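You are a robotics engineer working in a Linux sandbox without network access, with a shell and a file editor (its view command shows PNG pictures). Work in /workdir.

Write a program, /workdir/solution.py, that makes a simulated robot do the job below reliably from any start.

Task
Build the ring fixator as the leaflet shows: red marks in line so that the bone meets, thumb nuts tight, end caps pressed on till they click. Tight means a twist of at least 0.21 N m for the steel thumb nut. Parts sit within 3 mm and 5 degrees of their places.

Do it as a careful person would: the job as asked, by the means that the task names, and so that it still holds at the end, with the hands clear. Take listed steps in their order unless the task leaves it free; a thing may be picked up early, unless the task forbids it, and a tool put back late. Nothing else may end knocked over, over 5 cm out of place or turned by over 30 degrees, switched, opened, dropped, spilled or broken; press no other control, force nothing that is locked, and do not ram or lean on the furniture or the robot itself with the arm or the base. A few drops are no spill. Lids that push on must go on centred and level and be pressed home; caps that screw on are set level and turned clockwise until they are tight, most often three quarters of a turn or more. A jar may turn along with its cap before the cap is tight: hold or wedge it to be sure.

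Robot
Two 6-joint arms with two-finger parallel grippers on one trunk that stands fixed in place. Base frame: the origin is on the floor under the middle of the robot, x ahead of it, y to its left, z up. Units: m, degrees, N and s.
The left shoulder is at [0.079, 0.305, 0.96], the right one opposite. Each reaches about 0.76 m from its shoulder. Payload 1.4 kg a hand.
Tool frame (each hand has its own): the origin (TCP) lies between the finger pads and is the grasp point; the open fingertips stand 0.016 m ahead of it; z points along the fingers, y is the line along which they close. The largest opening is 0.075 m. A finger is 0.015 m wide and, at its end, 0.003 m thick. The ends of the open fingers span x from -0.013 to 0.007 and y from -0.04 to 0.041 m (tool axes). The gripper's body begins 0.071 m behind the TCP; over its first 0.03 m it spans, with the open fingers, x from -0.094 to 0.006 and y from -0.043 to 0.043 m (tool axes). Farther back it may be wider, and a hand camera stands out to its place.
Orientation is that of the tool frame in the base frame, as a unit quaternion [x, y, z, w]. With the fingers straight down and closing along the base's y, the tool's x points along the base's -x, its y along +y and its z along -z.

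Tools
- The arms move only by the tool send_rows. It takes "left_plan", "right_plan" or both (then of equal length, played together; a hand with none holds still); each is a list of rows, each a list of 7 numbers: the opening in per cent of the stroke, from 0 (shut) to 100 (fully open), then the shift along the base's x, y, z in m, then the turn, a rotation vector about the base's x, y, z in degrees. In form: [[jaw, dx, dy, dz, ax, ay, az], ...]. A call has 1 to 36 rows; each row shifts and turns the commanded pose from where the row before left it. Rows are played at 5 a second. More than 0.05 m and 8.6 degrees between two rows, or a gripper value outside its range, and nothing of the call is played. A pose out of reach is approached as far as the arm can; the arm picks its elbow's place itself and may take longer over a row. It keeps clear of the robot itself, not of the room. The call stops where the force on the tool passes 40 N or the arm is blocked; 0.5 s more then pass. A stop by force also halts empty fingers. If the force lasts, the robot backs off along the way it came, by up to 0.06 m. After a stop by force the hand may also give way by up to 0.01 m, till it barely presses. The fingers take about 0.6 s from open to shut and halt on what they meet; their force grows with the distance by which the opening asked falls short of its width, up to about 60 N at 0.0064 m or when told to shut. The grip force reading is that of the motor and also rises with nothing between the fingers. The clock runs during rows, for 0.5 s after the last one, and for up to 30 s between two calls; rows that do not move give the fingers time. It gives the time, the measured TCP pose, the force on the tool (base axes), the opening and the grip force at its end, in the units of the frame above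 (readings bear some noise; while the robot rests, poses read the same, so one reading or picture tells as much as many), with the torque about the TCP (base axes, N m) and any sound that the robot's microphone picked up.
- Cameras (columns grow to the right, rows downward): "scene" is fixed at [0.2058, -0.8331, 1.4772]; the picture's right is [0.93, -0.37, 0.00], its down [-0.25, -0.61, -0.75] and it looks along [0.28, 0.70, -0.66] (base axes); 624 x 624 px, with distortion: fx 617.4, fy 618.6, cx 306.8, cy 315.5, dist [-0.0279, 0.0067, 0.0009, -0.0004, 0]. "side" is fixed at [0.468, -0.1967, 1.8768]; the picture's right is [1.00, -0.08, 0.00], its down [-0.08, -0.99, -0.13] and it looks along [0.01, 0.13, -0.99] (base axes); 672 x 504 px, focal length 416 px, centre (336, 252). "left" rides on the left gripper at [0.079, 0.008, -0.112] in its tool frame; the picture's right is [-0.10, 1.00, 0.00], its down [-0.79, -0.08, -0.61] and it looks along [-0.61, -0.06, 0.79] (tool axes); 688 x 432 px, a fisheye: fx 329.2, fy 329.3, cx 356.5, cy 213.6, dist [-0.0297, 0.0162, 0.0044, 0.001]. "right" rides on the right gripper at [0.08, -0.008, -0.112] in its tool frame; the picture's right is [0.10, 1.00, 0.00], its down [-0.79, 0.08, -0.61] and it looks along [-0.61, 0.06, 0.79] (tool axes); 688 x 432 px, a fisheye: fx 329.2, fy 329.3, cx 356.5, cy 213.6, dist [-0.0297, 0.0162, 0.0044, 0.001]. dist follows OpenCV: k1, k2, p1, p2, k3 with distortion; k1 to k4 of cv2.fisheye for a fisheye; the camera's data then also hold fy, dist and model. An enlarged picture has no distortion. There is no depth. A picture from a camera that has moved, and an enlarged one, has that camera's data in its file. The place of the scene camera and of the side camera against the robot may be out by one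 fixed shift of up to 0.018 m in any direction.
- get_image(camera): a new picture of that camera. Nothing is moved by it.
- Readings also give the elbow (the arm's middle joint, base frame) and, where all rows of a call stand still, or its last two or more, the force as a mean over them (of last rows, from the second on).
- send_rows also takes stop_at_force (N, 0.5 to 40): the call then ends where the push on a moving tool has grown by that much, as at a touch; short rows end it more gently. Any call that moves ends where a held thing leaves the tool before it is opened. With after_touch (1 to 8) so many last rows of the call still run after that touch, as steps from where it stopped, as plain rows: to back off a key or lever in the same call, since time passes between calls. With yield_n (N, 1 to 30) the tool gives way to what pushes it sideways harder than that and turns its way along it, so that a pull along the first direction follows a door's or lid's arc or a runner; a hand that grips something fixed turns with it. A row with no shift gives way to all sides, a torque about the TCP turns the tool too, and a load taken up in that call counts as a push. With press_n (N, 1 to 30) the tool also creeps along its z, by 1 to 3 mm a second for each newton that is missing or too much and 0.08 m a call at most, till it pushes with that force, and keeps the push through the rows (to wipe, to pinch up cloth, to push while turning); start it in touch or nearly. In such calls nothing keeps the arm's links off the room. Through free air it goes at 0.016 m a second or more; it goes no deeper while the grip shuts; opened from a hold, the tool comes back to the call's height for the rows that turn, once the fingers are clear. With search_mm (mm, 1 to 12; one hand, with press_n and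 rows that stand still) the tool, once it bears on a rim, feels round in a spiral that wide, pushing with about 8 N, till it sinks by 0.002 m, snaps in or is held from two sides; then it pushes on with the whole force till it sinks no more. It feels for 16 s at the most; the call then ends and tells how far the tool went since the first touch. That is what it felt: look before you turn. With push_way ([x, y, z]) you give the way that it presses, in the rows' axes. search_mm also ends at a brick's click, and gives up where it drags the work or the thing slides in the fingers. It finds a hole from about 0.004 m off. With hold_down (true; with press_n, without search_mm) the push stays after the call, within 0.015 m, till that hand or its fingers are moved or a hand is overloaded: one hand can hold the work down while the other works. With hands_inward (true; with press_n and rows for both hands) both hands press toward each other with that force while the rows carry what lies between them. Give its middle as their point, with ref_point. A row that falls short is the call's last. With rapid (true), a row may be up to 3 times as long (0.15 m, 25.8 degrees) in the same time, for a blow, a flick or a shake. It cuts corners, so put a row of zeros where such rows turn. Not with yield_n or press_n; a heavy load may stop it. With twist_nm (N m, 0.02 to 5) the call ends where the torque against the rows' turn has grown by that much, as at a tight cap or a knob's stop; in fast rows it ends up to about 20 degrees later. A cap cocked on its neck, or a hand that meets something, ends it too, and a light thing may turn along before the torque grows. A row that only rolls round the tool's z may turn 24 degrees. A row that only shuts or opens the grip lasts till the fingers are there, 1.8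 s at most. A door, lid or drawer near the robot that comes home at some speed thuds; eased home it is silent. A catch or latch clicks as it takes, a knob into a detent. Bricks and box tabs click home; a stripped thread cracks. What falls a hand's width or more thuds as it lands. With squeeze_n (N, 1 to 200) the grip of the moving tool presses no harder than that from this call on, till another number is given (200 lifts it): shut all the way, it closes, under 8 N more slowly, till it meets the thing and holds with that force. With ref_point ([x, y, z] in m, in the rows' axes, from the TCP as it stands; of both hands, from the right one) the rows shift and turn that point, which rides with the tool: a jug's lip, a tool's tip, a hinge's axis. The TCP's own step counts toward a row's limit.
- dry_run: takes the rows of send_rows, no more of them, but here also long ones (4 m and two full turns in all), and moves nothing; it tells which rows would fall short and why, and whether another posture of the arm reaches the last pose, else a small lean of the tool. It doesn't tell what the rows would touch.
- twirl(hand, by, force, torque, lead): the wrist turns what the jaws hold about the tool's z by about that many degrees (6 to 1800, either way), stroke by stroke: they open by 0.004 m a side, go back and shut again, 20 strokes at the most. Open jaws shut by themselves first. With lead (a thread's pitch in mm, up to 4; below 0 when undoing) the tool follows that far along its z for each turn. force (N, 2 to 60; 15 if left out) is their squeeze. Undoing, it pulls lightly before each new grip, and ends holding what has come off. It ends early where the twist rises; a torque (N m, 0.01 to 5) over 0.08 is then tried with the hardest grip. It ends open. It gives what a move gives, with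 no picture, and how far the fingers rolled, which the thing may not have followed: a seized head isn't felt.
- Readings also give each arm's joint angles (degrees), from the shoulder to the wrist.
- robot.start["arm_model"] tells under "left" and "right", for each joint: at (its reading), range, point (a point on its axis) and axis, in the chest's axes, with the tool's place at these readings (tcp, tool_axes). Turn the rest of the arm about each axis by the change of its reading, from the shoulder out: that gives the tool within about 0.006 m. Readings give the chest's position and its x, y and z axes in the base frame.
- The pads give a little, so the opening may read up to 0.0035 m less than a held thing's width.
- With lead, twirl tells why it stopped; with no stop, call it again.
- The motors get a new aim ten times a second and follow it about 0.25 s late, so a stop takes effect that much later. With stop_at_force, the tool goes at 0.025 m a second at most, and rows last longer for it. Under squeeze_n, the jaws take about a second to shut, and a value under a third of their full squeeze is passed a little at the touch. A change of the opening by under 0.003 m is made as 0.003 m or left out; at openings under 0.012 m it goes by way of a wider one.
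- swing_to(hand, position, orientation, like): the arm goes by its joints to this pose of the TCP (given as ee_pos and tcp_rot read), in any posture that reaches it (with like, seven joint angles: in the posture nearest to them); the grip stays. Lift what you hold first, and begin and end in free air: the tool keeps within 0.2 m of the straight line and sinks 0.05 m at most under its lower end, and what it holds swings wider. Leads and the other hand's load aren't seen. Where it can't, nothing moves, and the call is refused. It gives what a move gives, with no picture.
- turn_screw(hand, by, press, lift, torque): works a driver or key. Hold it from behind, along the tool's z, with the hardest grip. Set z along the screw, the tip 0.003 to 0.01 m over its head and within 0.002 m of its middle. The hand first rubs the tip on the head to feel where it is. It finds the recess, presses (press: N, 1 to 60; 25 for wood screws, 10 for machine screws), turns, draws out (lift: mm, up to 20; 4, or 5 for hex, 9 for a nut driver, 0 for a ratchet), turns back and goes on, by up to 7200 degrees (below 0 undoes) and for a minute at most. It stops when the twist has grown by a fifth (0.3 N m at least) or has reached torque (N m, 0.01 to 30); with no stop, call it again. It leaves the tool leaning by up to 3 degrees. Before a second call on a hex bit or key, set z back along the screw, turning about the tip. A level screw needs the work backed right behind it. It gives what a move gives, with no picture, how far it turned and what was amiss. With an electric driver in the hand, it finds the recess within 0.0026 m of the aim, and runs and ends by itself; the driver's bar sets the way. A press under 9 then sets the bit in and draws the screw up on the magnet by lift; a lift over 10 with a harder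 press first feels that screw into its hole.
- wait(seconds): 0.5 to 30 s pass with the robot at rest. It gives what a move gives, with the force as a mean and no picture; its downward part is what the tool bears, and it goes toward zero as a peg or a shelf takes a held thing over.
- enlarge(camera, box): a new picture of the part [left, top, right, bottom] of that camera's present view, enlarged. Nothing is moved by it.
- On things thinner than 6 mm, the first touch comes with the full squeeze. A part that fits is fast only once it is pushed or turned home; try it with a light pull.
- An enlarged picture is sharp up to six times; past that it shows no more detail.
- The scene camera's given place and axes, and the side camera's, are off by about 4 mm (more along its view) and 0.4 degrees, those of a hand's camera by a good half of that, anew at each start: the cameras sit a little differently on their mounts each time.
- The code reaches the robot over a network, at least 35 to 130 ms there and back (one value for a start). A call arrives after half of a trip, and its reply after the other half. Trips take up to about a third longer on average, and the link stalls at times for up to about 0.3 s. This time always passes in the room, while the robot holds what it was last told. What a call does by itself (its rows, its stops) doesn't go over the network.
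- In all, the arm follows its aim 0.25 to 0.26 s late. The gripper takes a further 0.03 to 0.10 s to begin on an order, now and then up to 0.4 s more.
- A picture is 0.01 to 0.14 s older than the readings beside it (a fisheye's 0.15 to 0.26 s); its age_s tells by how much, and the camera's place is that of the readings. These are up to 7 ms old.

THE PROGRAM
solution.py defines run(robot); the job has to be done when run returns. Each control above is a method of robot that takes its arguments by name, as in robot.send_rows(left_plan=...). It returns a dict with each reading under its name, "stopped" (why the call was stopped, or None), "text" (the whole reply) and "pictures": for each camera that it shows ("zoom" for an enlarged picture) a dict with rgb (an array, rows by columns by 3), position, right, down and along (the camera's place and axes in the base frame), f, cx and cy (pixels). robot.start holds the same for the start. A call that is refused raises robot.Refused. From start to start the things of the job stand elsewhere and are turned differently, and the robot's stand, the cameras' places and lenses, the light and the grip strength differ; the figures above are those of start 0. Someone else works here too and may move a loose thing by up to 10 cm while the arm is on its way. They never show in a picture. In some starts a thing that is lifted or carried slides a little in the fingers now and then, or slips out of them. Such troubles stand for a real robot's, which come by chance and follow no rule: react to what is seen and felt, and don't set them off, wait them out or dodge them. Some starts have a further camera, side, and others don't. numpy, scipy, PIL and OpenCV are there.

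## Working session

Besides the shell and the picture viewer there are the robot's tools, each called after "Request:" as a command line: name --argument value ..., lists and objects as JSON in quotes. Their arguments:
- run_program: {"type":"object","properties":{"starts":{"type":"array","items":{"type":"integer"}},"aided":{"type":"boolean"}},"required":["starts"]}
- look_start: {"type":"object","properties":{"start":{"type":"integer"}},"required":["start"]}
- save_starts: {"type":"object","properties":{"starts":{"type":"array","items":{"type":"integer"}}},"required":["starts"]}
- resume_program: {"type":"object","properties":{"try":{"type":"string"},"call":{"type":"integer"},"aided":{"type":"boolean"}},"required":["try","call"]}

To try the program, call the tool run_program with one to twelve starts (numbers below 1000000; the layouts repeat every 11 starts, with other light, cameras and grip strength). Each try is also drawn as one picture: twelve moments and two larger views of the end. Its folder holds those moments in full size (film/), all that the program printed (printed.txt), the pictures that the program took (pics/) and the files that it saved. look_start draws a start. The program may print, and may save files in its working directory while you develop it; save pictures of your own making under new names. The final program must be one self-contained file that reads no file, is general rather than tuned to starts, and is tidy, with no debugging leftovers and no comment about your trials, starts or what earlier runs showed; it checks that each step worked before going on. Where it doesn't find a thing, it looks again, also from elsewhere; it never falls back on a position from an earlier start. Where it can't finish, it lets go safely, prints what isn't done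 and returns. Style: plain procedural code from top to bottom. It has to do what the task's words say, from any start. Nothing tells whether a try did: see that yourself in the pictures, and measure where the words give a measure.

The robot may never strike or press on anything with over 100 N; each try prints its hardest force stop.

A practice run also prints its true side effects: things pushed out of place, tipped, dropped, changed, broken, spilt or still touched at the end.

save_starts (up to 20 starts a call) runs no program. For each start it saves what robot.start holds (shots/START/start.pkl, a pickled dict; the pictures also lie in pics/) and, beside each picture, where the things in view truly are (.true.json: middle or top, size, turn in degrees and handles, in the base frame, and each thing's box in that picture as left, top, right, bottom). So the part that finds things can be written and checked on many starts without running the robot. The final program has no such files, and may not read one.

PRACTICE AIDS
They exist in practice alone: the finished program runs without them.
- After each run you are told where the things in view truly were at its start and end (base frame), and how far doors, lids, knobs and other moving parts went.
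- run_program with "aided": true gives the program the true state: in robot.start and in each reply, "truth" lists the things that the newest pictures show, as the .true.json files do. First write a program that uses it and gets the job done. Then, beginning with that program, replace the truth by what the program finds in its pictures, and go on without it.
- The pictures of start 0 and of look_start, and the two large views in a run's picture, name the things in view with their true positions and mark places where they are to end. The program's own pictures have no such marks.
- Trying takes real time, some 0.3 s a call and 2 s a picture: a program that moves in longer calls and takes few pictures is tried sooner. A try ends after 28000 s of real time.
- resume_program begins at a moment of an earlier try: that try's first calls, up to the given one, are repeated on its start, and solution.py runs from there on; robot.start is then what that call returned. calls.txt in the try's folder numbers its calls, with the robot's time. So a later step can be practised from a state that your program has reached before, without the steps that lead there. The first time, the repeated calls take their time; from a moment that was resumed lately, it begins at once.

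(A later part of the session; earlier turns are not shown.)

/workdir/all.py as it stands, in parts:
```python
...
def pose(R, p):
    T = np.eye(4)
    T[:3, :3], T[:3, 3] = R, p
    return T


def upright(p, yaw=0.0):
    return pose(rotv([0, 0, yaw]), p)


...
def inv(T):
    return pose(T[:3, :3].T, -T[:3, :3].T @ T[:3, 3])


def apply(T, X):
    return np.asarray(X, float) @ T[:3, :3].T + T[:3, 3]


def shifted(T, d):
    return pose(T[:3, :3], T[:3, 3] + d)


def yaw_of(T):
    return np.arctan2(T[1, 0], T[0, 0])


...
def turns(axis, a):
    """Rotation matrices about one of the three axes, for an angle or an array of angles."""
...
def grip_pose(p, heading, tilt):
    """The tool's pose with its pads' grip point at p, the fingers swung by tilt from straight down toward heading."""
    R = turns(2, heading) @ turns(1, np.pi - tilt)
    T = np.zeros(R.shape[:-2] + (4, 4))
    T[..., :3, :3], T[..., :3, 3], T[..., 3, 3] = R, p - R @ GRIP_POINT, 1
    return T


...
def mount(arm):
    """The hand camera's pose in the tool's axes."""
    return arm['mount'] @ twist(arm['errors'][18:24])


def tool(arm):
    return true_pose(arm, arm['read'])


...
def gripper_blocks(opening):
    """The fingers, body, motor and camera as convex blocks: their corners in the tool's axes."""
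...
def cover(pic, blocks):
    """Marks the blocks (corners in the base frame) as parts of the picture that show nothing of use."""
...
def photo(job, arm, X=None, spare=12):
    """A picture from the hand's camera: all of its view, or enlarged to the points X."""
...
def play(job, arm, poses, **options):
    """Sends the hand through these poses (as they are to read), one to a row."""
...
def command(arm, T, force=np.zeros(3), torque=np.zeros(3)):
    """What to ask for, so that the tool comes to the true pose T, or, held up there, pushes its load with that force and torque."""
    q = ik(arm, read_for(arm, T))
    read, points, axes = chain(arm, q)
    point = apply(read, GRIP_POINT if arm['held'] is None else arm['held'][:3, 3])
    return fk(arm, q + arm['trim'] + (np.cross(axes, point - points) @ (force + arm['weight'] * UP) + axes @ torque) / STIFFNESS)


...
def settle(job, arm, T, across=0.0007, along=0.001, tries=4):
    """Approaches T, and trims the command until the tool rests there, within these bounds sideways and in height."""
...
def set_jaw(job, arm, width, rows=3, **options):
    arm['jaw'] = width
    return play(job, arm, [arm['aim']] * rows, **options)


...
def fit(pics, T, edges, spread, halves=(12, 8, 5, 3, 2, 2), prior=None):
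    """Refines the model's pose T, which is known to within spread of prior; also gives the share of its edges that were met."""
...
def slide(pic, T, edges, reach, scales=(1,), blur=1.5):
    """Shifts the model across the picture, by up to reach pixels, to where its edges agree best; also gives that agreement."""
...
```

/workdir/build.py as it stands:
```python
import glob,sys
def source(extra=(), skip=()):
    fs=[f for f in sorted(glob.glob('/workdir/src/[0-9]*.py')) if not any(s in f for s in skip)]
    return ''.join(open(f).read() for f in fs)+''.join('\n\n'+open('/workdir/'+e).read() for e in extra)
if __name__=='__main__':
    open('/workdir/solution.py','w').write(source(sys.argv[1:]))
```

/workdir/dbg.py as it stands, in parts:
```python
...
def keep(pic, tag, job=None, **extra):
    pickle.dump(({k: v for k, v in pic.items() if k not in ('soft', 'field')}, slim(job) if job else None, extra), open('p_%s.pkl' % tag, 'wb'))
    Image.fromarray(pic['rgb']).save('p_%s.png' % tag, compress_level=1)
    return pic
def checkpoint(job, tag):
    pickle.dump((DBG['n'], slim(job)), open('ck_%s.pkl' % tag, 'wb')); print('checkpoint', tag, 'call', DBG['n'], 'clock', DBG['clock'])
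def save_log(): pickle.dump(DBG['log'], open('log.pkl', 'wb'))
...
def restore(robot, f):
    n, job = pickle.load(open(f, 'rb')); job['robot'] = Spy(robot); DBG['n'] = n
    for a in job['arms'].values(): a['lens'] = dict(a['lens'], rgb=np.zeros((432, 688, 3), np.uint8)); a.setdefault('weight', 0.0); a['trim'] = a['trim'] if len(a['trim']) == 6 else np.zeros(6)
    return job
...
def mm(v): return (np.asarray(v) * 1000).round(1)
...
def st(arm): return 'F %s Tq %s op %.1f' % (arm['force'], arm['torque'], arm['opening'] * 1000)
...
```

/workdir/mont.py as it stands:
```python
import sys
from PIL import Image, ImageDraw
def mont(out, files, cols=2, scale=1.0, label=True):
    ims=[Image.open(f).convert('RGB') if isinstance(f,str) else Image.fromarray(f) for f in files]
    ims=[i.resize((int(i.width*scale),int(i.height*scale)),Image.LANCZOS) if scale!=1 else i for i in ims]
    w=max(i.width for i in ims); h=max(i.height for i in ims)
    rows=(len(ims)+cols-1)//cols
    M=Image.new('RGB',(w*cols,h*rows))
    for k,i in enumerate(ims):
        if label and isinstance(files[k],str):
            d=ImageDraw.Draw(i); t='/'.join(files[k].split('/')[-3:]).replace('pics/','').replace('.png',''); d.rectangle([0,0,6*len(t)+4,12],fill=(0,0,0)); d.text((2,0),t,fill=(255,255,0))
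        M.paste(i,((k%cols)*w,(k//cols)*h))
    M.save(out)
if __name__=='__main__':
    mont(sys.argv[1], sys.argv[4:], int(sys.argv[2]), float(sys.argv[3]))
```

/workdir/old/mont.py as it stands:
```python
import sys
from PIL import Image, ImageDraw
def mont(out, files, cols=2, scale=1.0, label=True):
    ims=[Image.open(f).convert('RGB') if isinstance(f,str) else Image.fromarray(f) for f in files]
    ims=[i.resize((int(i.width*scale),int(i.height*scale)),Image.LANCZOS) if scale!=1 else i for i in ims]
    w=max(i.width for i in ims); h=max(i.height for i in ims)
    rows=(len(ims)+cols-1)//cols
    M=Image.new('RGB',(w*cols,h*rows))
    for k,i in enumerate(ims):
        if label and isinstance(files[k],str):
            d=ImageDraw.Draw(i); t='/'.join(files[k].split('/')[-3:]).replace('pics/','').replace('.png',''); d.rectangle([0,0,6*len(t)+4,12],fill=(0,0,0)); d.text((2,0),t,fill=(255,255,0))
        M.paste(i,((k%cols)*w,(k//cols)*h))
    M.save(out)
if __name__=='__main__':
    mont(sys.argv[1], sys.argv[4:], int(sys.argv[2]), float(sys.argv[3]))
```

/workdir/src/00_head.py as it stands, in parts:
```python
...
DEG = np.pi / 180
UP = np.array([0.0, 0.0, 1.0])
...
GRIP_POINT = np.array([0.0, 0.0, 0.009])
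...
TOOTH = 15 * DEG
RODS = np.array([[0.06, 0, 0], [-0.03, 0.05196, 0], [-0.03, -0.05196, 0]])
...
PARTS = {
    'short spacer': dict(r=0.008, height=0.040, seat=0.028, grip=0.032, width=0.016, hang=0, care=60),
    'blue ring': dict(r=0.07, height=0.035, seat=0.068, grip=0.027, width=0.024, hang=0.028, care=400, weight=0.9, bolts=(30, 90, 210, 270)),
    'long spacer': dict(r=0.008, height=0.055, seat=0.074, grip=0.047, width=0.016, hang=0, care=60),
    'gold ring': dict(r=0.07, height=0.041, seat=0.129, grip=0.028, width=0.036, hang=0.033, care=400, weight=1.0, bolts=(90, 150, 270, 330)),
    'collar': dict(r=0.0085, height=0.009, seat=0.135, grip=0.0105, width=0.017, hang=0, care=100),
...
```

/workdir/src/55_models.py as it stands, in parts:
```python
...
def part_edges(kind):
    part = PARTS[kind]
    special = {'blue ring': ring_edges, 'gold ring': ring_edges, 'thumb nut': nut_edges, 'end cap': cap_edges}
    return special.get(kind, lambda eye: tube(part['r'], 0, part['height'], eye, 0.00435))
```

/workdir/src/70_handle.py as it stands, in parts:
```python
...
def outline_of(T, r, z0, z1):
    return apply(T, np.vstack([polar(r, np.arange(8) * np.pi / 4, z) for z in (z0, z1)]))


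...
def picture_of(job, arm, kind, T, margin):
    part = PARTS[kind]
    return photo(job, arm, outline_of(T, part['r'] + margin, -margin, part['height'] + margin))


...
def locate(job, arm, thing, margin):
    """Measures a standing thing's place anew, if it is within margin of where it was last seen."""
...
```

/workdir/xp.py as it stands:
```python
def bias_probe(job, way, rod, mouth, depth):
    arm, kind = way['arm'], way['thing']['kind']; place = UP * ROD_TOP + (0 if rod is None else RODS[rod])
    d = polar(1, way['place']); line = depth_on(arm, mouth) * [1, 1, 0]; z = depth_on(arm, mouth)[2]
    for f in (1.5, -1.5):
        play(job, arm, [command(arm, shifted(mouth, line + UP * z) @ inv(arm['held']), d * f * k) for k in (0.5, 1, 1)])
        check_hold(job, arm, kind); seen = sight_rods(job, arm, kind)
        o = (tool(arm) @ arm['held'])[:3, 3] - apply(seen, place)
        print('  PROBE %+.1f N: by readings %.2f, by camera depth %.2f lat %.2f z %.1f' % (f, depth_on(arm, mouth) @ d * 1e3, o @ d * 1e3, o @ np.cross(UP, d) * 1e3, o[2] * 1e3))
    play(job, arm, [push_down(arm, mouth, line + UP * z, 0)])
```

View /workdir/tmp/m.png

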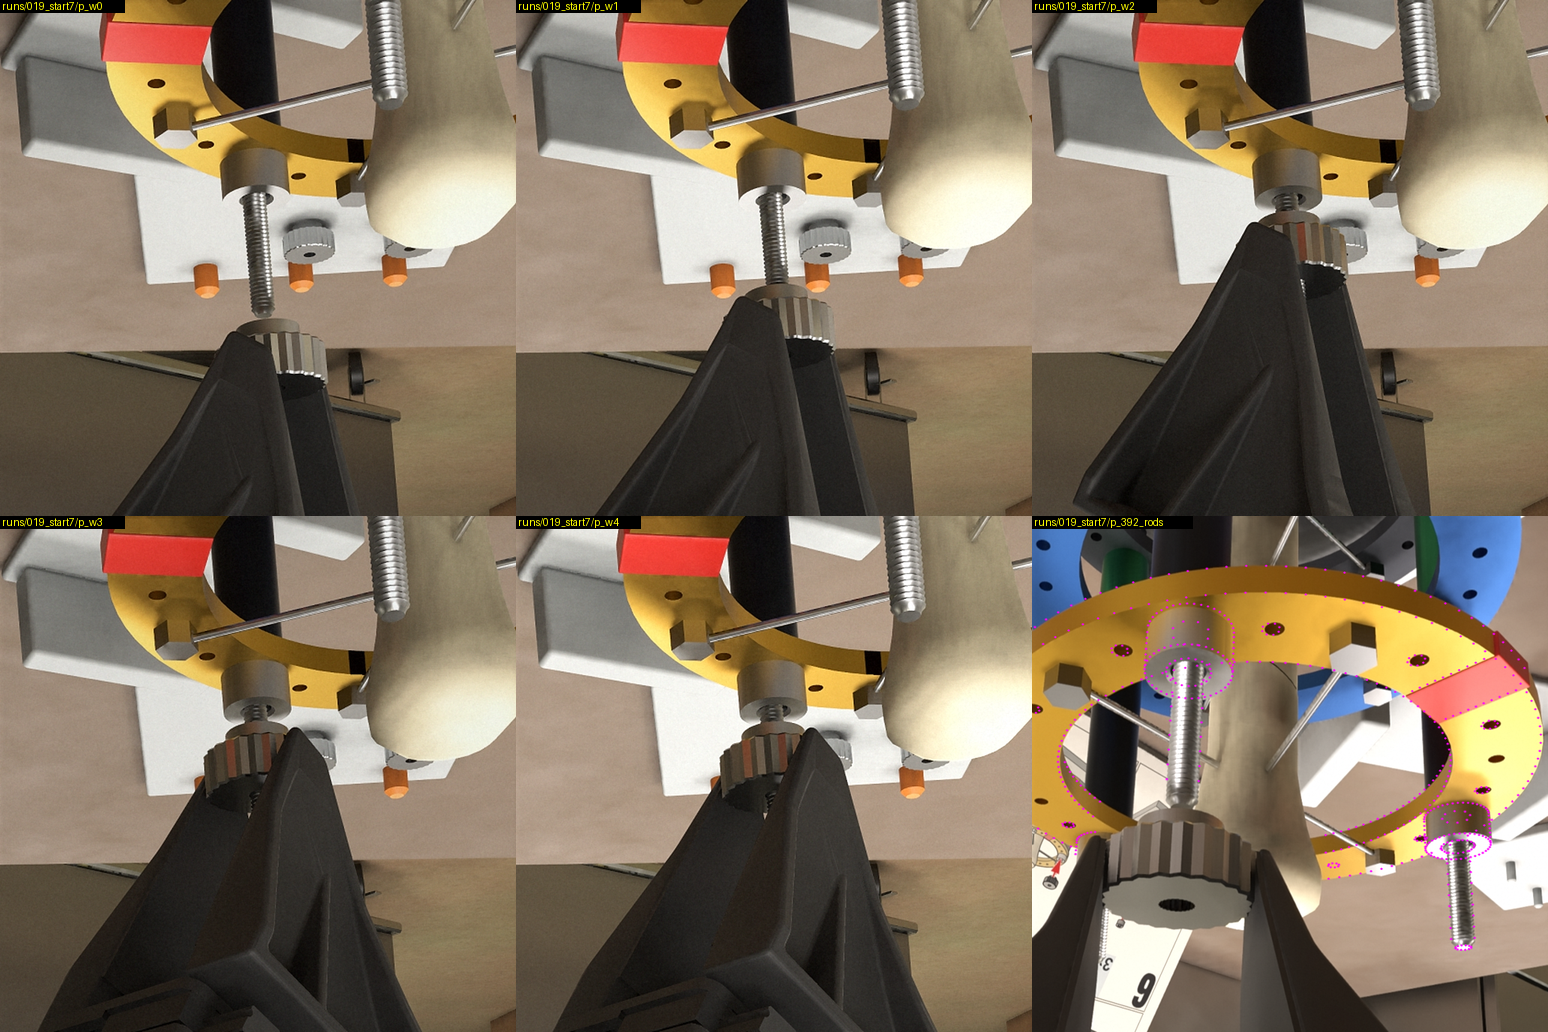

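```bash
cd /workdir && cat > e13.py <<'E'
def run(robot):
    job = restore(robot, '/workdir/runs/019_start7/ck_turned.pkl'); L, R = job['arms']['left'], job['arms']['right']
    try:
        kind = 'thumb nut'; part = PARTS[kind]; rod = 2; arm = R; tilt = 35 * DEG
        t = apply(job['base'], RODS[rod] + UP * 0.165)
        watch = lambda tag: keep(photo(job, L, outline_of(upright(t), 0.02, -0.03, 0.03)), tag)
        mouth = job['mouth']; z = -0.0245; h1, h0 = -32 * DEG, 96 * DEG
        for stroke in range(18):
            p = mouth[:3, 3] + UP * (z + part['grip'])
            arm.update(held=None, weight=0)
            play(job, arm, [command(arm, tool(arm))])
            h = yaw_of(tool(arm) @ pose(turns(1, tilt - np.pi), np.zeros(3)))
            set_jaw(job, arm, part['width'] + 0.011, 2)
            play(job, arm, [command(arm, grip_pose(p, a, tilt)) for a in np.linspace(h, h0, int(abs(h - h0) / (8 * DEG)) + 2)[1:]] + [command(arm, grip_pose(p, h0, tilt))] * 2)
            print(stroke, 'back', mm(apply(tool(arm), GRIP_POINT) - p), st(arm))
            thing = dict(kind=kind, pose=shifted(mouth, UP * z))
            if locate(job, arm, thing, 0.004):
                eye = (tool(arm) @ mount(arm))[:3, 3]; c = thing['pose'][:3, 3] + UP * 0.01; d = c - eye
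                k = ((mouth[:3, 3] - eye)[:2] @ d[:2]) / (d[:2] @ d[:2]); z2 = (eye + k * d)[2] - 0.01 - mouth[2, 3]
                print('   nut', mm(thing['pose'][:3, 3] - mouth[:3, 3]), 'z on axis', mm(z2), 'tooth', round(yaw_of(thing['pose']) / DEG % 15, 1))
                z = z2
            if stroke % 3 == 0: watch('w%02d' % stroke)
            checkpoint(job, 's%d' % stroke)
            set_jaw(job, arm, 0, 1, squeeze_n=25)
            print('   shut', mm(apply(tool(arm), GRIP_POINT) - p), st(arm), job['robot'].start['clock'])
            r = play(job, arm, [command(arm, grip_pose(p, a, tilt), -UP * 1.0) for a in np.linspace(h0, h1, 17)[1:]], twist_nm=0.25)
            print('   turned', round(yaw_of(tool(arm) @ pose(turns(1, tilt - np.pi), np.zeros(3))) / DEG, 1), mm(apply(tool(arm), GRIP_POINT) - p), st(arm), r['right_grip_force'])
            if r['stopped']: print(r['text']); checkpoint(job, 'stop'); break
        watch('wend')
    except Exception: traceback.print_exc()
    save_log()
E
python3 build.py dbg.py xp.py e13.py
```

```text
(no output)
```

Request:
resume_program --try "runs/019_start7" --call 402 --aided true

```text
start 7: the program ran to its end; ended at 846 s after 109 calls; force stops 0; side effects: fix nut0 is still touched; picture: runs/020_start7/film.png
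truly, at the start (base frame, m): fixator base middle [0.483, -0.05, 0.826], turned -90.0 degrees; blue fixator ring middle [0.531, 0.146, 0.788], turned -6.0 degrees; gold fixator ring middle [0.464, -0.254, 0.786], turned -178.0 degrees; long spacer middle [0.471, 0.331, 0.775], turned -98.0 degrees; short spacer middle [0.478, 0.386, 0.768], turned -98.0 degrees; steel collar middle [0.501, -0.403, 0.752], turned -81.0 degrees; long spacer middle [0.525, 0.324, 0.775], turned -98.0 degrees; short spacer middle [0.533, 0.378, 0.768], turned -98.0 degrees; steel collar middle [0.555, -0.394, 0.752], turned -81.0 degrees; long spacer middle [0.58, 0.316, 0.775], turned -98.0 degrees; short spacer middle [0.587, 0.371, 0.768], turned -98.0 degrees; steel collar middle [0.61, -0.386, 0.752], turned -81.0 degrees; steel thumb nut middle [0.509, -0.452, 0.755], turned -81.0 degrees; end cap middle [0.517, -0.502, 0.756], turned -81.0 degrees; steel thumb nut middle [0.563, -0.444, 0.755], turned -81.0 degrees; end cap middle [0.571, -0.493, 0.756], turned -81.0 degrees
truly, at the end (base frame, m): fixator base middle [0.483, -0.05, 0.826], turned -90.0 degrees; blue fixator ring middle [0.483, -0.05, 0.816], turned -89.0 degrees; gold fixator ring middle [0.483, -0.051, 0.875], turned -90.0 degrees; long spacer middle [0.543, -0.05, 0.841], turned -70.0 degrees; short spacer middle [0.543, -0.051, 0.788], turned -83.0 degrees; steel collar middle [0.542, -0.051, 0.879], turned 35.0 degrees; long spacer middle [0.453, 0.001, 0.841], turned -89.0 degrees; short spacer middle [0.452, 0.002, 0.788], turned -72.0 degrees; steel collar middle [0.453, 0.002, 0.879], turned 12.0 degrees; long spacer middle [0.453, -0.103, 0.841], turned -87.0 degrees; short spacer middle [0.453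, -0.102, 0.788], turned -94.0 degrees; steel collar middle [0.453, -0.102, 0.879], turned -40.0 degrees; steel thumb nut middle [0.453, -0.102, 0.891], turned 41.0 degrees; end cap middle [0.517, -0.502, 0.756], turned -81.0 degrees; steel thumb nut middle [0.563, -0.444, 0.755], turned -81.0 degrees; end cap middle [0.571, -0.493, 0.756], turned -81.0 degrees
F [-1.  -0.4 -0.3] Tq [ 0.01 -0.04 -0.01] op 39.0
  489_locate share 0.90 d [ 0.3 -0.1  0.2] 
   nut [  0.3  -0.1 -27.9] z on axis -28.0 tooth 5.4
checkpoint s13 call 489 clock 802.5
   shut [0.8 1.7 1.7] F [ 0.7 -0.1  1.1] Tq [ 0.03 -0.1   0.02] op 26.7 637.6
   turned -32.0 [ 2.5 -1.   1.2] F [ 0.1 -0.4  0.6] Tq [-0.16  0.08  0.07] op 26.7 22.7
14 back [-0.2  1.1  0.9] F [-1.2  0.1 -0.1] Tq [-0.01  0.03  0.01] op 38.7
  495_locate share 0.91 d [ 0.6 -0.5 -0.2] 
   nut [  0.6  -0.5 -28.2] z on axis -28.4 tooth 11.4
checkpoint s14 call 495 clock 814.6
   shut [1.1 0.9 1.5] F [-0.1  1.4  0.5] Tq [-0.03  0.05  0.02] op 26.4 637.6
   turned -32.1 [ 2.4 -1.   0.9] F [-1.4 -0.7  0.1] Tq [-0.18 -0.01 -0.01] op 26.4 23.3
15 back [0.4 1.1 0.1] F [-1.4 -0.5 -0.7] Tq [0.01 0.   0.02] op 39.4
  501_locate share 0.90 d [ 0.5 -0.8 -0.2] 
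   nut [  0.5  -0.8 -28.7] z on axis -29.0 tooth 3.7
checkpoint s15 call 502 clock 826.9
   shut [1.  1.1 0.4] F [-0.9  0.3 -1. ] Tq [ 0.09 -0.18 -0.03] op 26.9 637.6
   turned -32.1 [ 2.  -0.2 -0. ] F [ 0.2 -0.8  0. ] Tq [-0.11  0.09 -0.02] op 26.9 22.6
16 back [0.4 0.4 1.1] F [ 1.4  0.2 -0.1] Tq [ 0.02  0.03 -0.02] op 38.7
  508_locate share 0.92 d [ 0.5 -0.6 -0. ] 
   nut [  0.5  -0.6 -29. ] z on axis -29.3 tooth 12.4
checkpoint s16 call 508 clock 839.6
   shut [1.2 0.9 1.4] F [ 0.1 -0.2  1.4] Tq [ 0.02 -0.03  0.  ] op 27.0 637.6
  [510] stopped: stopped in row 10 (right hand): the torque grew by the amount asked; the commanded pose is now the measured one
   turned 25.5 [4.1 0.9 1.1] F [-0.3 -0.8 -0.3] Tq [ 0.17 -0.04 -0.03] op 26.4 20.8
clock: 845.4
left_ee_pos: [0.4105, 0.0618, 1.0151]
left_tcp_rot: [0.551, 0.707, -0.253, 0.364]
left_force: [-0.2, 0.2, 0.3]
left_torque: [0.02, -0.01, 0.02]
left_opening: 0.0227
left_grip_force: 0.1
left_joint angles: [23.6, 5.6, 0.0, 101.6, 32.2, 53.0, -38.2]
left_elbow: [0.1019, 0.2819, 1.2229]
right_ee_pos: [0.4522, -0.1046, 0.9019]
right_tcp_rot: [-0.202, 0.933, 0.078, 0.286]
right_force: [-0.3, -0.8, -0.3]
right_torque: [0.17, -0.04, -0.03]
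right_opening: 0.0264
right_grip_force: 20.8
right_joint angles: [26.0, 18.0, 0.0, 105.8, 21.7, 89.2, 1.8]
right_elbow: [0.1508, -0.2551, 1.2111]
right joints allow a turn about the tool's z of: [120.0, -120.0]
chest position: [-0.0001, 0.0, 0.96]
chest axes: [[1.0, 0.0, 0.0], [0.0, 1.0, 0.0], [0.0, 0.0, 1.0]]
stopped in row 10 (right hand): the torque grew by the amount asked; the commanded pose is now the measured one
checkpoint stop call 510 clock 845.4
```

```bash
cd /workdir && grep -E "nut \[|turned|back" runs/020_start7/printed.txt | cut -c1-150; python3 mont.py tmp/m.png 4 0.6 runs/020_start7/p_w00.png runs/020_start7/p_w09.png runs/020_start7/p_w15.png runs/020_start7/p_wend.png runs/020_start7/p_489_locate.png runs/020_start7/p_508_locate.png; grep -n -i "turn\|went\|moved" runs/020_start7/calls.txt | tail -3 | cut -c1-300
```

```text
0 back [-0.2  1.9 -0.5] F [-0.8  0.1 -0.3] Tq [ 0.   -0.03 -0.02] op 39.4
   nut [  0.6  -0.4 -23.5] z on axis -23.6 tooth 1.1
   turned -32.3 [ 2.4 -0.8 -1.2] F [-0.5 -1.5 -0.1] Tq [0.05 0.01 0.09] op 27.0 23.5
1 back [0.3 2.  0.2] F [-0.7  0.   0.8] Tq [-0.01  0.01  0.01] op 39.0
   nut [  0.3   0.  -23.7] z on axis -23.7 tooth 8.4
   turned -31.9 [ 2.7 -0.9  0.4] F [-0.8 -0.7 -0.3] Tq [-0.1   0.1   0.03] op 26.9 23.0
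2 back [ 0.3  2.3 -0. ] F [-0.6 -0.3  0.5] Tq [ 0.    0.05 -0.01] op 38.9
   nut [  0.6  -0.4 -24.2] z on axis -24.4 tooth 0.1
   turned -32.3 [ 3.3 -1.6 -0. ] F [ 0.9 -0.4  0. ] Tq [-0.09 -0.02  0.04] op 26.4 24.0
3 back [0.2 1.8 0.5] F [-0.3  0.1 -0.4] Tq [-0.04  0.01 -0.02] op 39.4
   nut [  0.2  -0.4 -24.2] z on axis -24.3 tooth 6.7
   turned -32.2 [ 3.1 -1.3 -0.7] F [ 1.  -0.7  1.2] Tq [-0.01  0.05  0.03] op 26.7 23.1
4 back [-0.7  2.1  0.8] F [-0.7 -0.8  1.1] Tq [-0.01  0.02  0.  ] op 38.7
   nut [  0.2   0.1 -24.8] z on axis -24.7 tooth 0.6
   turned -32.2 [ 3.  -1.   0.5] F [ 0.2  0.1 -0.4] Tq [-0.04 -0.02  0.01] op 27.0 24.6
5 back [-0.3  1.8  1.1] F [-0.7  0.6  0.1] Tq [-0.02  0.    0.01] op 39.0
   nut [  0.4  -0.4 -25.2] z on axis -25.3 tooth 8.1
   turned -32.4 [ 2.9 -1.7  0.6] F [-0.5 -1.   1.6] Tq [-0.02  0.   -0.02] op 26.9 24.2
6 back [-0.4  2.2  1.2] F [-1.4 -0.4  0.1] Tq [-0.01  0.01  0.02] op 38.9
   nut [  0.3  -0.2 -25.4] z on axis -25.5 tooth 14.4
   turned -32.0 [ 3.4 -1.5  0.5] F [ 1.5 -0.7 -0.1] Tq [-0.17  0.1   0.05] op 26.4 24.0
7 back [0.1 1.4 1. ] F [-0.6  0.6  0.7] Tq [0.   0.01 0.  ] op 39.4
   nut [  0.5  -0.5 -25.7] z on axis -25.9 tooth 6.2
   turned -32.0 [ 2.5 -0.8  0.8] F [-0.6 -1.9  0.3] Tq [ 0.    0.   -0.01] op 26.7 23.7
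8 back [-0.1  1.9  0.6] F [-0.1 -0.1  0.3] Tq [ 0.   -0.01  0.02] op 38.7
   nut [  0.1   0.1 -26.3] z on axis -26.2 tooth 14.1
   turned -32.1 [ 3.2 -0.8  0.8] F [-0.9 -1.1  0.1] Tq [-0.05  0.07  0.06] op 27.0 24.0
9 back [0.  1.8 0.9] F [ 0.2 -0.6 -0.2] Tq [-0.02  0.01 -0.01] op 39.0
   nut [  0.4  -0.3 -26.6] z on axis -26.7 tooth 6.6
   turned -32.5 [ 2.9 -1.2  0.3] F [-1.1 -1.9  1.2] Tq [-0.02 -0.07  0.05] op 26.9 23.2
10 back [0.1 1.1 0.1] F [ 0.  -0.4  0.1] Tq [-0.01 -0.01  0.05] op 38.7
   nut [  0.6  -0.5 -27. ] z on axis -27.2 tooth 12.2
   turned -32.0 [ 2.3 -0.6  1.1] F [-0.2 -1.6  0. ] Tq [-0.09  0.13  0.04] op 26.4 23.5
11 back [0.4 1.9 1.9] F [ 1.2  0.6 -0.1] Tq [ 0.01  0.01 -0.03] op 39.4
   nut [  0.4  -0.6 -27.1] z on axis -27.4 tooth 4.5
   turned -31.8 [ 2.8 -1.   0.6] F [-0.6 -0.6 -0.1] Tq [-0.19  0.1   0.03] op 26.9 23.0
12 back [-0.1  1.7  1. ] F [-0.7  0.6 -0.1] Tq [ 0.01 -0.01 -0.01] op 38.7
   nut [  0.6  -0.8 -27.7] z on axis -28.1 tooth 13.2
   turned -32.2 [ 2.7 -1.2  0.9] F [ 0.1 -0.5 -0.4] Tq [-0.15  0.09 -0.02] op 27.0 24.3
13 back [0.7 1.7 2. ] F [-1.  -0.4 -0.3] Tq [ 0.01 -0.04 -0.01] op 39.0
   nut [  0.3  -0.1 -27.9] z on axis -28.0 tooth 5.4
   turned -32.0 [ 2.5 -1.   1.2] F [ 0.1 -0.4  0.6] Tq [-0.16  0.08  0.07] op 26.7 22.7
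14 back [-0.2  1.1  0.9] F [-1.2  0.1 -0.1] Tq [-0.01  0.03  0.01] op 38.7
   nut [  0.6  -0.5 -28.2] z on axis -28.4 tooth 11.4
   turned -32.1 [ 2.4 -1.   0.9] F [-1.4 -0.7  0.1] Tq [-0.18 -0.01 -0.01] op 26.4 23.3
15 back [0.4 1.1 0.1] F [-1.4 -0.5 -0.7] Tq [0.01 0.   0.02] op 39.4
   nut [  0.5  -0.8 -28.7] z on axis -29.0 tooth 3.7
   turned -32.1 [ 2.  -0.2 -0. ] F [ 0.2 -0.8  0. ] Tq [-0.11  0.09 -0.02] op 26.9 22.6
16 back [0.4 0.4 1.1] F [ 1.4  0.2 -0.1] Tq [ 0.02  0.03 -0.02] op 38.7
   nut [  0.5  -0.6 -29. ] z on axis -29.3 tooth 12.4
   turned 25.5 [4.1 0.9 1.1] F [-0.3 -0.8 -0.3] Tq [ 0.17 -0.04 -0.03] op 26.4 20.8
```

View /workdir/tmp/m.png

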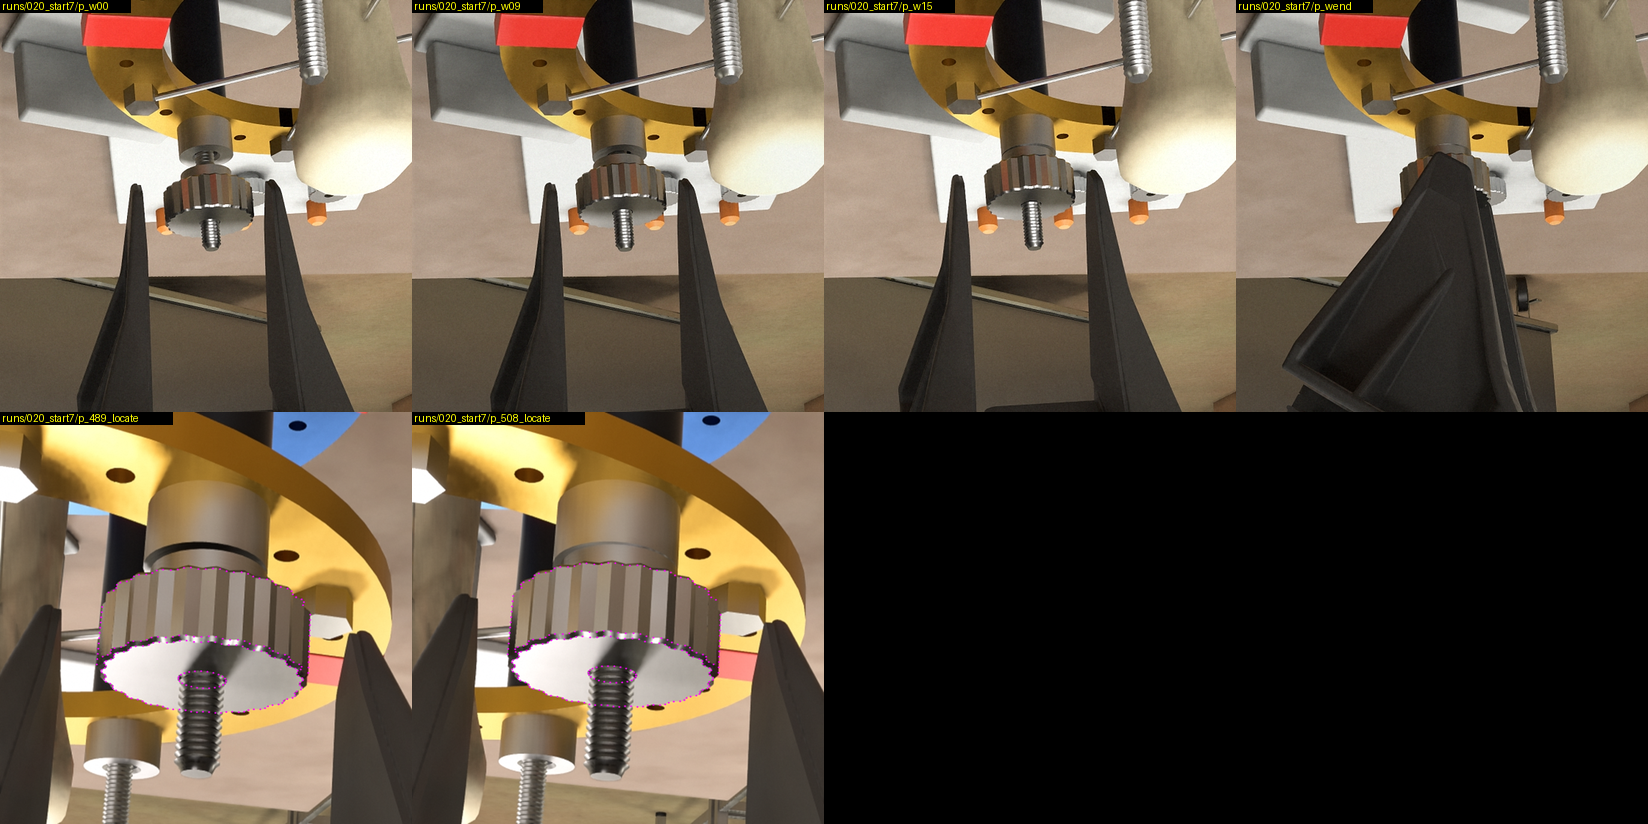

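```bash
cd /workdir && cat > e14.py <<'E'
def run(robot):
    job = restore(robot, '/workdir/runs/020_start7/ck_s16.pkl'); L, R = job['arms']['left'], job['arms']['right']
    try:
        kind = 'thumb nut'; part = PARTS[kind]; rod = 2; arm = R; tilt = 35 * DEG
        t = apply(job['base'], RODS[rod] + UP * 0.165)
        mouth = job['mouth']; z = -0.029; h0 = 96 * DEG
        p = mouth[:3, 3] + UP * (z + part['grip'])
        head = lambda: yaw_of(tool(arm) @ pose(turns(1, tilt - np.pi), np.zeros(3))) / DEG
        def tooth():
            pic = picture_of(job, arm, kind, shifted(mouth, UP * z), 0.004); edges = part_edges(kind)
            pic['covered'][:] = 0
            cover(pic, [apply(pic['tool'], b) for b in gripper_blocks(arm['opening'] - 0.003)[:-1]])
            T, share = max((fit([pic], slide(pic, shifted(mouth, UP * z) @ upright([0, 0, 0], k * TOOTH / 4), edges, 60)[0], edges, [0.003] * 3 + [0.02, 0.02, 0.05], (5, 3, 2, 2)) for k in range(4)), key=lambda f: f[1])
            H = inv(pic['tool']) @ T
            return 'tooth in hand %.1f share %.2f nut in hand %s' % ((yaw_of(T) / DEG - head()) % 15, share, mm(apply(H, UP * part['grip'])))
        set_jaw(job, arm, 0, 1, squeeze_n=200)
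        print(tooth())
        last = 96
        for a in list(range(66, 0, -3)) + list(range(0, -40, -4)):
            r = play(job, arm, [command(arm, grip_pose(p, b * DEG, tilt), -UP * 1.0) for b in np.linspace(last, a, int((last - a) / 8) + 2)[1:]] + [command(arm, grip_pose(p, a * DEG, tilt), -UP * 1.0)] * 4)
            last = a
            print(a, 'head %.1f' % head(), mm(apply(tool(arm), GRIP_POINT) - p), st(arm), r['right_grip_force'], tooth() if a % 4 == 0 else '')
            if r['stopped']: break
        print(r['text'])
    except Exception: traceback.print_exc()
    save_log()
E
python3 build.py dbg.py xp.py e14.py
```

```text
(no output)
```

Request:
resume_program --try "runs/020_start7" --call 508 --aided true

```text
start 7: the program ran to its end; ended at 898 s after 49 calls; force stops 0; side effects: fix nut0 is still touched; picture: runs/021_start7/film.png
truly, at the start (base frame, m): fixator base middle [0.483, -0.05, 0.826], turned -90.0 degrees; blue fixator ring middle [0.531, 0.146, 0.788], turned -6.0 degrees; gold fixator ring middle [0.464, -0.254, 0.786], turned -178.0 degrees; long spacer middle [0.471, 0.331, 0.775], turned -98.0 degrees; short spacer middle [0.478, 0.386, 0.768], turned -98.0 degrees; steel collar middle [0.501, -0.403, 0.752], turned -81.0 degrees; long spacer middle [0.525, 0.324, 0.775], turned -98.0 degrees; short spacer middle [0.533, 0.378, 0.768], turned -98.0 degrees; steel collar middle [0.555, -0.394, 0.752], turned -81.0 degrees; long spacer middle [0.58, 0.316, 0.775], turned -98.0 degrees; short spacer middle [0.587, 0.371, 0.768], turned -98.0 degrees; steel collar middle [0.61, -0.386, 0.752], turned -81.0 degrees; steel thumb nut middle [0.509, -0.452, 0.755], turned -81.0 degrees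; end cap middle [0.517, -0.502, 0.756], turned -81.0 degrees; steel thumb nut middle [0.563, -0.444, 0.755], turned -81.0 degrees; end cap middle [0.571, -0.493, 0.756], turned -81.0 degrees
truly, at the end (base frame, m): fixator base middle [0.483, -0.05, 0.826], turned -90.0 degrees; blue fixator ring middle [0.483, -0.05, 0.816], turned -90.0 degrees; gold fixator ring middle [0.483, -0.051, 0.875], turned -90.0 degrees; long spacer middle [0.543, -0.05, 0.841], turned -70.0 degrees; short spacer middle [0.543, -0.051, 0.788], turned -83.0 degrees; steel collar middle [0.543, -0.051, 0.879], turned 36.0 degrees; long spacer middle [0.453, 0.001, 0.841], turned -89.0 degrees; short spacer middle [0.453, 0.002, 0.788], turned -72.0 degrees; steel collar middle [0.453, 0.002, 0.879], turned 12.0 degrees; long spacer middle [0.453, -0.103, 0.841], turned -87.0 degrees; short spacer middle [0.453, -0.102, 0.788], turned -94.0 degrees; steel collar middle [0.453, -0.102, 0.879], turned -40.0 degrees; steel thumb nut middle [0.453, -0.102, 0.891], turned 13.0 degrees; end cap middle [0.517, -0.502, 0.756], turned -81.0 degrees; steel thumb nut middle [0.563, -0.444, 0.755], turned -81.0 degrees; end cap middle [0.571, -0.493, 0.756], turned -81.0 degrees
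ad 10.9 [2.7 0.3 0.8] F [ 0.4 -0.6  0.2] Tq [-0.14 -0.08  0.33] op 26.1 49.2 
6 head 7.8 [2.6 0.2 0.8] F [ 0.5 -0.7  0.8] Tq [-0.07  0.    0.3 ] op 26.1 49.6 
3 head 5.0 [2.7 0.2 0.8] F [ 1.  -1.2 -0.7] Tq [-0.08  0.04  0.34] op 26.2 50.1 
0 head 2.4 [2.6 0.1 0.9] F [0.9 0.4 0.1] Tq [-0.2   0.12  0.31] op 26.2 50.3 tooth in hand 9.7 share 0.91 nut in hand [ 3.9 -0.1  8.7]
-4 head -1.6 [ 2.4 -0.   0.8] F [1.  0.  0.1] Tq [-0.1   0.15  0.42] op 26.2 49.8 tooth in hand 10.7 share 0.88 nut in hand [ 3.7 -0.1  8.8]
-8 head -5.4 [ 2.1 -0.2  0.7] F [-0.4  0.5  1. ] Tq [-0.22  0.12  0.39] op 26.4 50.2 tooth in hand 12.2 share 0.85 nut in hand [ 3.5 -0.1  8.9]
-12 head -10.0 [1.4 0.  0.9] F [ 0.7 -1.2  1.3] Tq [-0.12  0.11  0.35] op 26.7 50.0 tooth in hand 1.2 share 0.85 nut in hand [ 2.9 -0.1  9.3]
-16 head -13.9 [ 0.9 -0.   0.8] F [-0.2 -0.4  1. ] Tq [-0.18  0.13  0.31] op 26.9 50.2 tooth in hand 4.9 share 0.85 nut in hand [ 2.4 -0.1  9.6]
-20 head -18.2 [-0.1  0.2  0.8] F [ 0.6 -0.2  0.4] Tq [-0.11  0.07  0.29] op 26.9 49.7 tooth in hand 9.0 share 0.82 nut in hand [ 1.5 -0.1 10.4]
-24 head -22.8 [-0.6  0.3  0.8] F [-0.3 -0.9  0.8] Tq [ 0.   -0.02  0.18] op 26.7 49.8 tooth in hand 13.4 share 0.87 nut in hand [ 0.9 -0.1 10.7]
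-28 head -27.4 [-0.1  0.6  0.8] F [-0.7  0.2  0. ] Tq [-0.13  0.06  0.03] op 26.2 49.8 tooth in hand 3.2 share 0.88 nut in hand [ 1.1 -0.1 10.5]
-32 head -30.9 [0.2 0.6 0.7] F [-0.3 -0.8  1.2] Tq [0.04 0.06 0.21] op 26.1 50.0 tooth in hand 6.5 share 0.86 nut in hand [ 1.2 -0.1 10.4]
-36 head -34.0 [-0.1  0.5  0.8] F [-0.4  0.2 -0.1] Tq [-0.12  0.24  0.23] op 26.2 50.2 tooth in hand 9.3 share 0.89 nut in hand [ 0.8 -0.1 10.7]
clock: 898.0
left_ee_pos: [0.4102, 0.0615, 1.0152]
left_tcp_rot: [0.551, 0.707, -0.254, 0.363]
left_force: [-0.4, -0.6, -0.2]
left_mean force: [-0.17, 0.15, 0.17]
left_torque: [0.0, -0.01, 0.02]
left_opening: 0.0227
left_grip_force: 0.0
left_joint angles: [23.6, 5.6, 0.0, 101.6, 32.2, 53.0, -38.2]
left_elbow: [0.1021, 0.2821, 1.223]
right_ee_pos: [0.4493, -0.1012, 0.9029]
right_tcp_rot: [0.284, 0.914, -0.094, 0.276]
right_force: [-0.4, 0.2, -0.1]
right_mean force: [0.11, -0.95, 1.07]
right_torque: [-0.12, 0.24, 0.23]
right_opening: 0.0262
right_grip_force: 50.2
right_joint angles: [34.1, 30.1, 0.0, 85.3, 51.8, 121.6, 65.0]
right_elbow: [0.1859, -0.2149, 1.188]
right joints allow a turn about the tool's z of: [50.0, -90.0]
chest position: [-0.0001, 0.0, 0.96]
chest axes: [[1.0, 0.0, 0.0], [0.0, 1.0, 0.0], [0.0, 0.0, 1.0]]
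```

```bash
cd /workdir && cat runs/021_start7/printed.txt | cut -c1-200
```

```text
tooth in hand 6.7 share 0.90 nut in hand [ 3.3 -0.1  9.2]
66 head 66.8 [1.8 0.  1. ] F [-1.1 -0.6  2.1] Tq [-0.01 -0.21  0.02] op 26.9 50.1 
63 head 63.4 [1.5 0.6 1. ] F [ 0.1 -1.3  1.9] Tq [-0.05 -0.06  0.02] op 26.9 50.1 
60 head 60.6 [1.2 0.9 0.9] F [-0.8 -1.2  0.5] Tq [ 0.07 -0.03  0.09] op 26.9 49.6 tooth in hand 7.1 share 0.89 nut in hand [ 3.2 -0.1  9.3]
57 head 57.6 [1.5 0.7 0.6] F [-0.6  0.1  1.4] Tq [-0.02 -0.03  0.07] op 26.9 49.7 
54 head 54.7 [1.5 0.5 0.6] F [-0.2 -0.8  0.8] Tq [ 0.02 -0.02  0.07] op 26.9 49.8 
51 head 51.7 [1.7 0.3 0.6] F [ 0.7 -0.2  2.3] Tq [-0.04  0.01  0.13] op 26.9 49.7 
48 head 48.7 [1.5 0.6 0.6] F [-1.  -0.7  1.9] Tq [ 0.02 -0.06  0.12] op 26.9 49.8 tooth in hand 7.7 share 0.92 nut in hand [ 3.3 -0.1  9.2]
45 head 46.0 [1.6 0.6 0.9] F [-0.7 -0.1  1.2] Tq [ 0.03 -0.09  0.17] op 26.9 49.9 
42 head 43.0 [1.7 0.3 0.9] F [0.6 0.9 0.7] Tq [-0.04 -0.07  0.13] op 26.9 50.2 
39 head 40.2 [1.9 0.2 1. ] F [ 0.  -0.2  0.7] Tq [-0.07 -0.11  0.14] op 26.9 50.3 
36 head 37.3 [1.8 0.3 0.9] F [-0.5 -0.4  1.5] Tq [-0.05 -0.09  0.17] op 26.9 49.6 tooth in hand 8.1 share 0.86 nut in hand [ 3.2 -0.1  9.2]
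33 head 34.4 [1.6 0.4 0.9] F [-0.1 -0.4  2.9] Tq [-0.06 -0.08  0.2 ] op 26.9 50.1 
30 head 31.7 [1.7 0.2 1. ] F [0.3 0.7 2.3] Tq [-0.13 -0.09  0.2 ] op 26.9 50.4 
27 head 28.5 [2.  0.4 1. ] F [0.4 0.  0.6] Tq [-0.08 -0.08  0.22] op 26.9 50.0 
24 head 25.7 [2.4 0.3 0.9] F [-0.6  0.  -0.4] Tq [-0.15 -0.04  0.22] op 26.7 50.1 tooth in hand 13.4 share 0.93 nut in hand [ 3.8 -0.1  8.8]
21 head 21.8 [3.2 0.8 0.9] F [-0.1  1.1 -0.4] Tq [-0.14 -0.12  0.07] op 26.4 49.5 
18 head 19.2 [2.9 0.4 0.8] F [0.  0.1 0.9] Tq [-0.11 -0.13  0.12] op 26.2 50.4 
15 head 16.5 [2.7 0.4 0.9] F [ 0.7 -1.1  0.9] Tq [-0.16  0.    0.21] op 26.1 49.4 
12 head 13.6 [2.7 0.4 0.8] F [-0.4 -0.5  0.5] Tq [-0.08 -0.05  0.21] op 26.1 49.6 tooth in hand 7.6 share 0.90 nut in hand [ 4.  -0.1  8.5]
9 head 10.9 [2.7 0.3 0.8] F [ 0.4 -0.6  0.2] Tq [-0.14 -0.08  0.33] op 26.1 49.2 
6 head 7.8 [2.6 0.2 0.8] F [ 0.5 -0.7  0.8] Tq [-0.07  0.    0.3 ] op 26.1 49.6 
3 head 5.0 [2.7 0.2 0.8] F [ 1.  -1.2 -0.7] Tq [-0.08  0.04  0.34] op 26.2 50.1 
0 head 2.4 [2.6 0.1 0.9] F [0.9 0.4 0.1] Tq [-0.2   0.12  0.31] op 26.2 50.3 tooth in hand 9.7 share 0.91 nut in hand [ 3.9 -0.1  8.7]
-4 head -1.6 [ 2.4 -0.   0.8] F [1.  0.  0.1] Tq [-0.1   0.15  0.42] op 26.2 49.8 tooth in hand 10.7 share 0.88 nut in hand [ 3.7 -0.1  8.8]
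-8 head -5.4 [ 2.1 -0.2  0.7] F [-0.4  0.5  1. ] Tq [-0.22  0.12  0.39] op 26.4 50.2 tooth in hand 12.2 share 0.85 nut in hand [ 3.5 -0.1  8.9]
-12 head -10.0 [1.4 0.  0.9] F [ 0.7 -1.2  1.3] Tq [-0.12  0.11  0.35] op 26.7 50.0 tooth in hand 1.2 share 0.85 nut in hand [ 2.9 -0.1  9.3]
-16 head -13.9 [ 0.9 -0.   0.8] F [-0.2 -0.4  1. ] Tq [-0.18  0.13  0.31] op 26.9 50.2 tooth in hand 4.9 share 0.85 nut in hand [ 2.4 -0.1  9.6]
-20 head -18.2 [-0.1  0.2  0.8] F [ 0.6 -0.2  0.4] Tq [-0.11  0.07  0.29] op 26.9 49.7 tooth in hand 9.0 share 0.82 nut in hand [ 1.5 -0.1 10.4]
-24 head -22.8 [-0.6  0.3  0.8] F [-0.3 -0.9  0.8] Tq [ 0.   -0.02  0.18] op 26.7 49.8 tooth in hand 13.4 share 0.87 nut in hand [ 0.9 -0.1 10.7]
-28 head -27.4 [-0.1  0.6  0.8] F [-0.7  0.2  0. ] Tq [-0.13  0.06  0.03] op 26.2 49.8 tooth in hand 3.2 share 0.88 nut in hand [ 1.1 -0.1 10.5]
-32 head -30.9 [0.2 0.6 0.7] F [-0.3 -0.8  1.2] Tq [0.04 0.06 0.21] op 26.1 50.0 tooth in hand 6.5 share 0.86 nut in hand [ 1.2 -0.1 10.4]
-36 head -34.0 [-0.1  0.5  0.8] F [-0.4  0.2 -0.1] Tq [-0.12  0.24  0.23] op 26.2 50.2 tooth in hand 9.3 share 0.89 nut in hand [ 0.8 -0.1 10.7]
clock: 898.0
left_ee_pos: [0.4102, 0.0615, 1.0152]
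left_tcp_rot: [0.551, 0.707, -0.254, 0.363]
left_force: [-0.4, -0.6, -0.2]
left_mean force: [-0.17, 0.15, 0.17]
left_torque: [0.0, -0.01, 0.02]
left_opening: 0.0227
left_grip_force: 0.0
left_joint angles: [23.6, 5.6, 0.0, 101.6, 32.2, 53.0, -38.2]
left_elbow: [0.1021, 0.2821, 1.223]
right_ee_pos: [0.4493, -0.1012, 0.9029]
right_tcp_rot: [0.284, 0.914, -0.094, 0.276]
right_force: [-0.4, 0.2, -0.1]
right_mean force: [0.11, -0.95, 1.07]
right_torque: [-0.12, 0.24, 0.23]
right_opening: 0.0262
right_grip_force: 50.2
right_joint angles: [34.1, 30.1, 0.0, 85.3, 51.8, 121.6, 65.0]
right_elbow: [0.1859, -0.2149, 1.188]
right joints allow a turn about the tool's z of: [50.0, -90.0]
chest position: [-0.0001, 0.0, 0.96]
chest axes: [[1.0, 0.0, 0.0], [0.0, 1.0, 0.0], [0.0, 0.0, 1.0]]
```

```bash
cd /workdir && python3 - <<'E'
s=open('e14.py').read()
s=s.replace("p = mouth[:3, 3] + UP * (z + part['grip'])","p = mouth[:3, 3] + UP * (z + 0.008)\n        print(settle(job, arm, grip_pose(p, h0, tilt)))")
s=s.replace("list(range(66, 0, -3)) + list(range(0, -40, -4))","list(range(68, -44, -4))").replace("a % 4 == 0","a % 12 == 0").replace("print(r['text'])","")
open('e14.py','w').write(s)
E
python3 build.py dbg.py xp.py e14.py
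```

```text
(no output)
```

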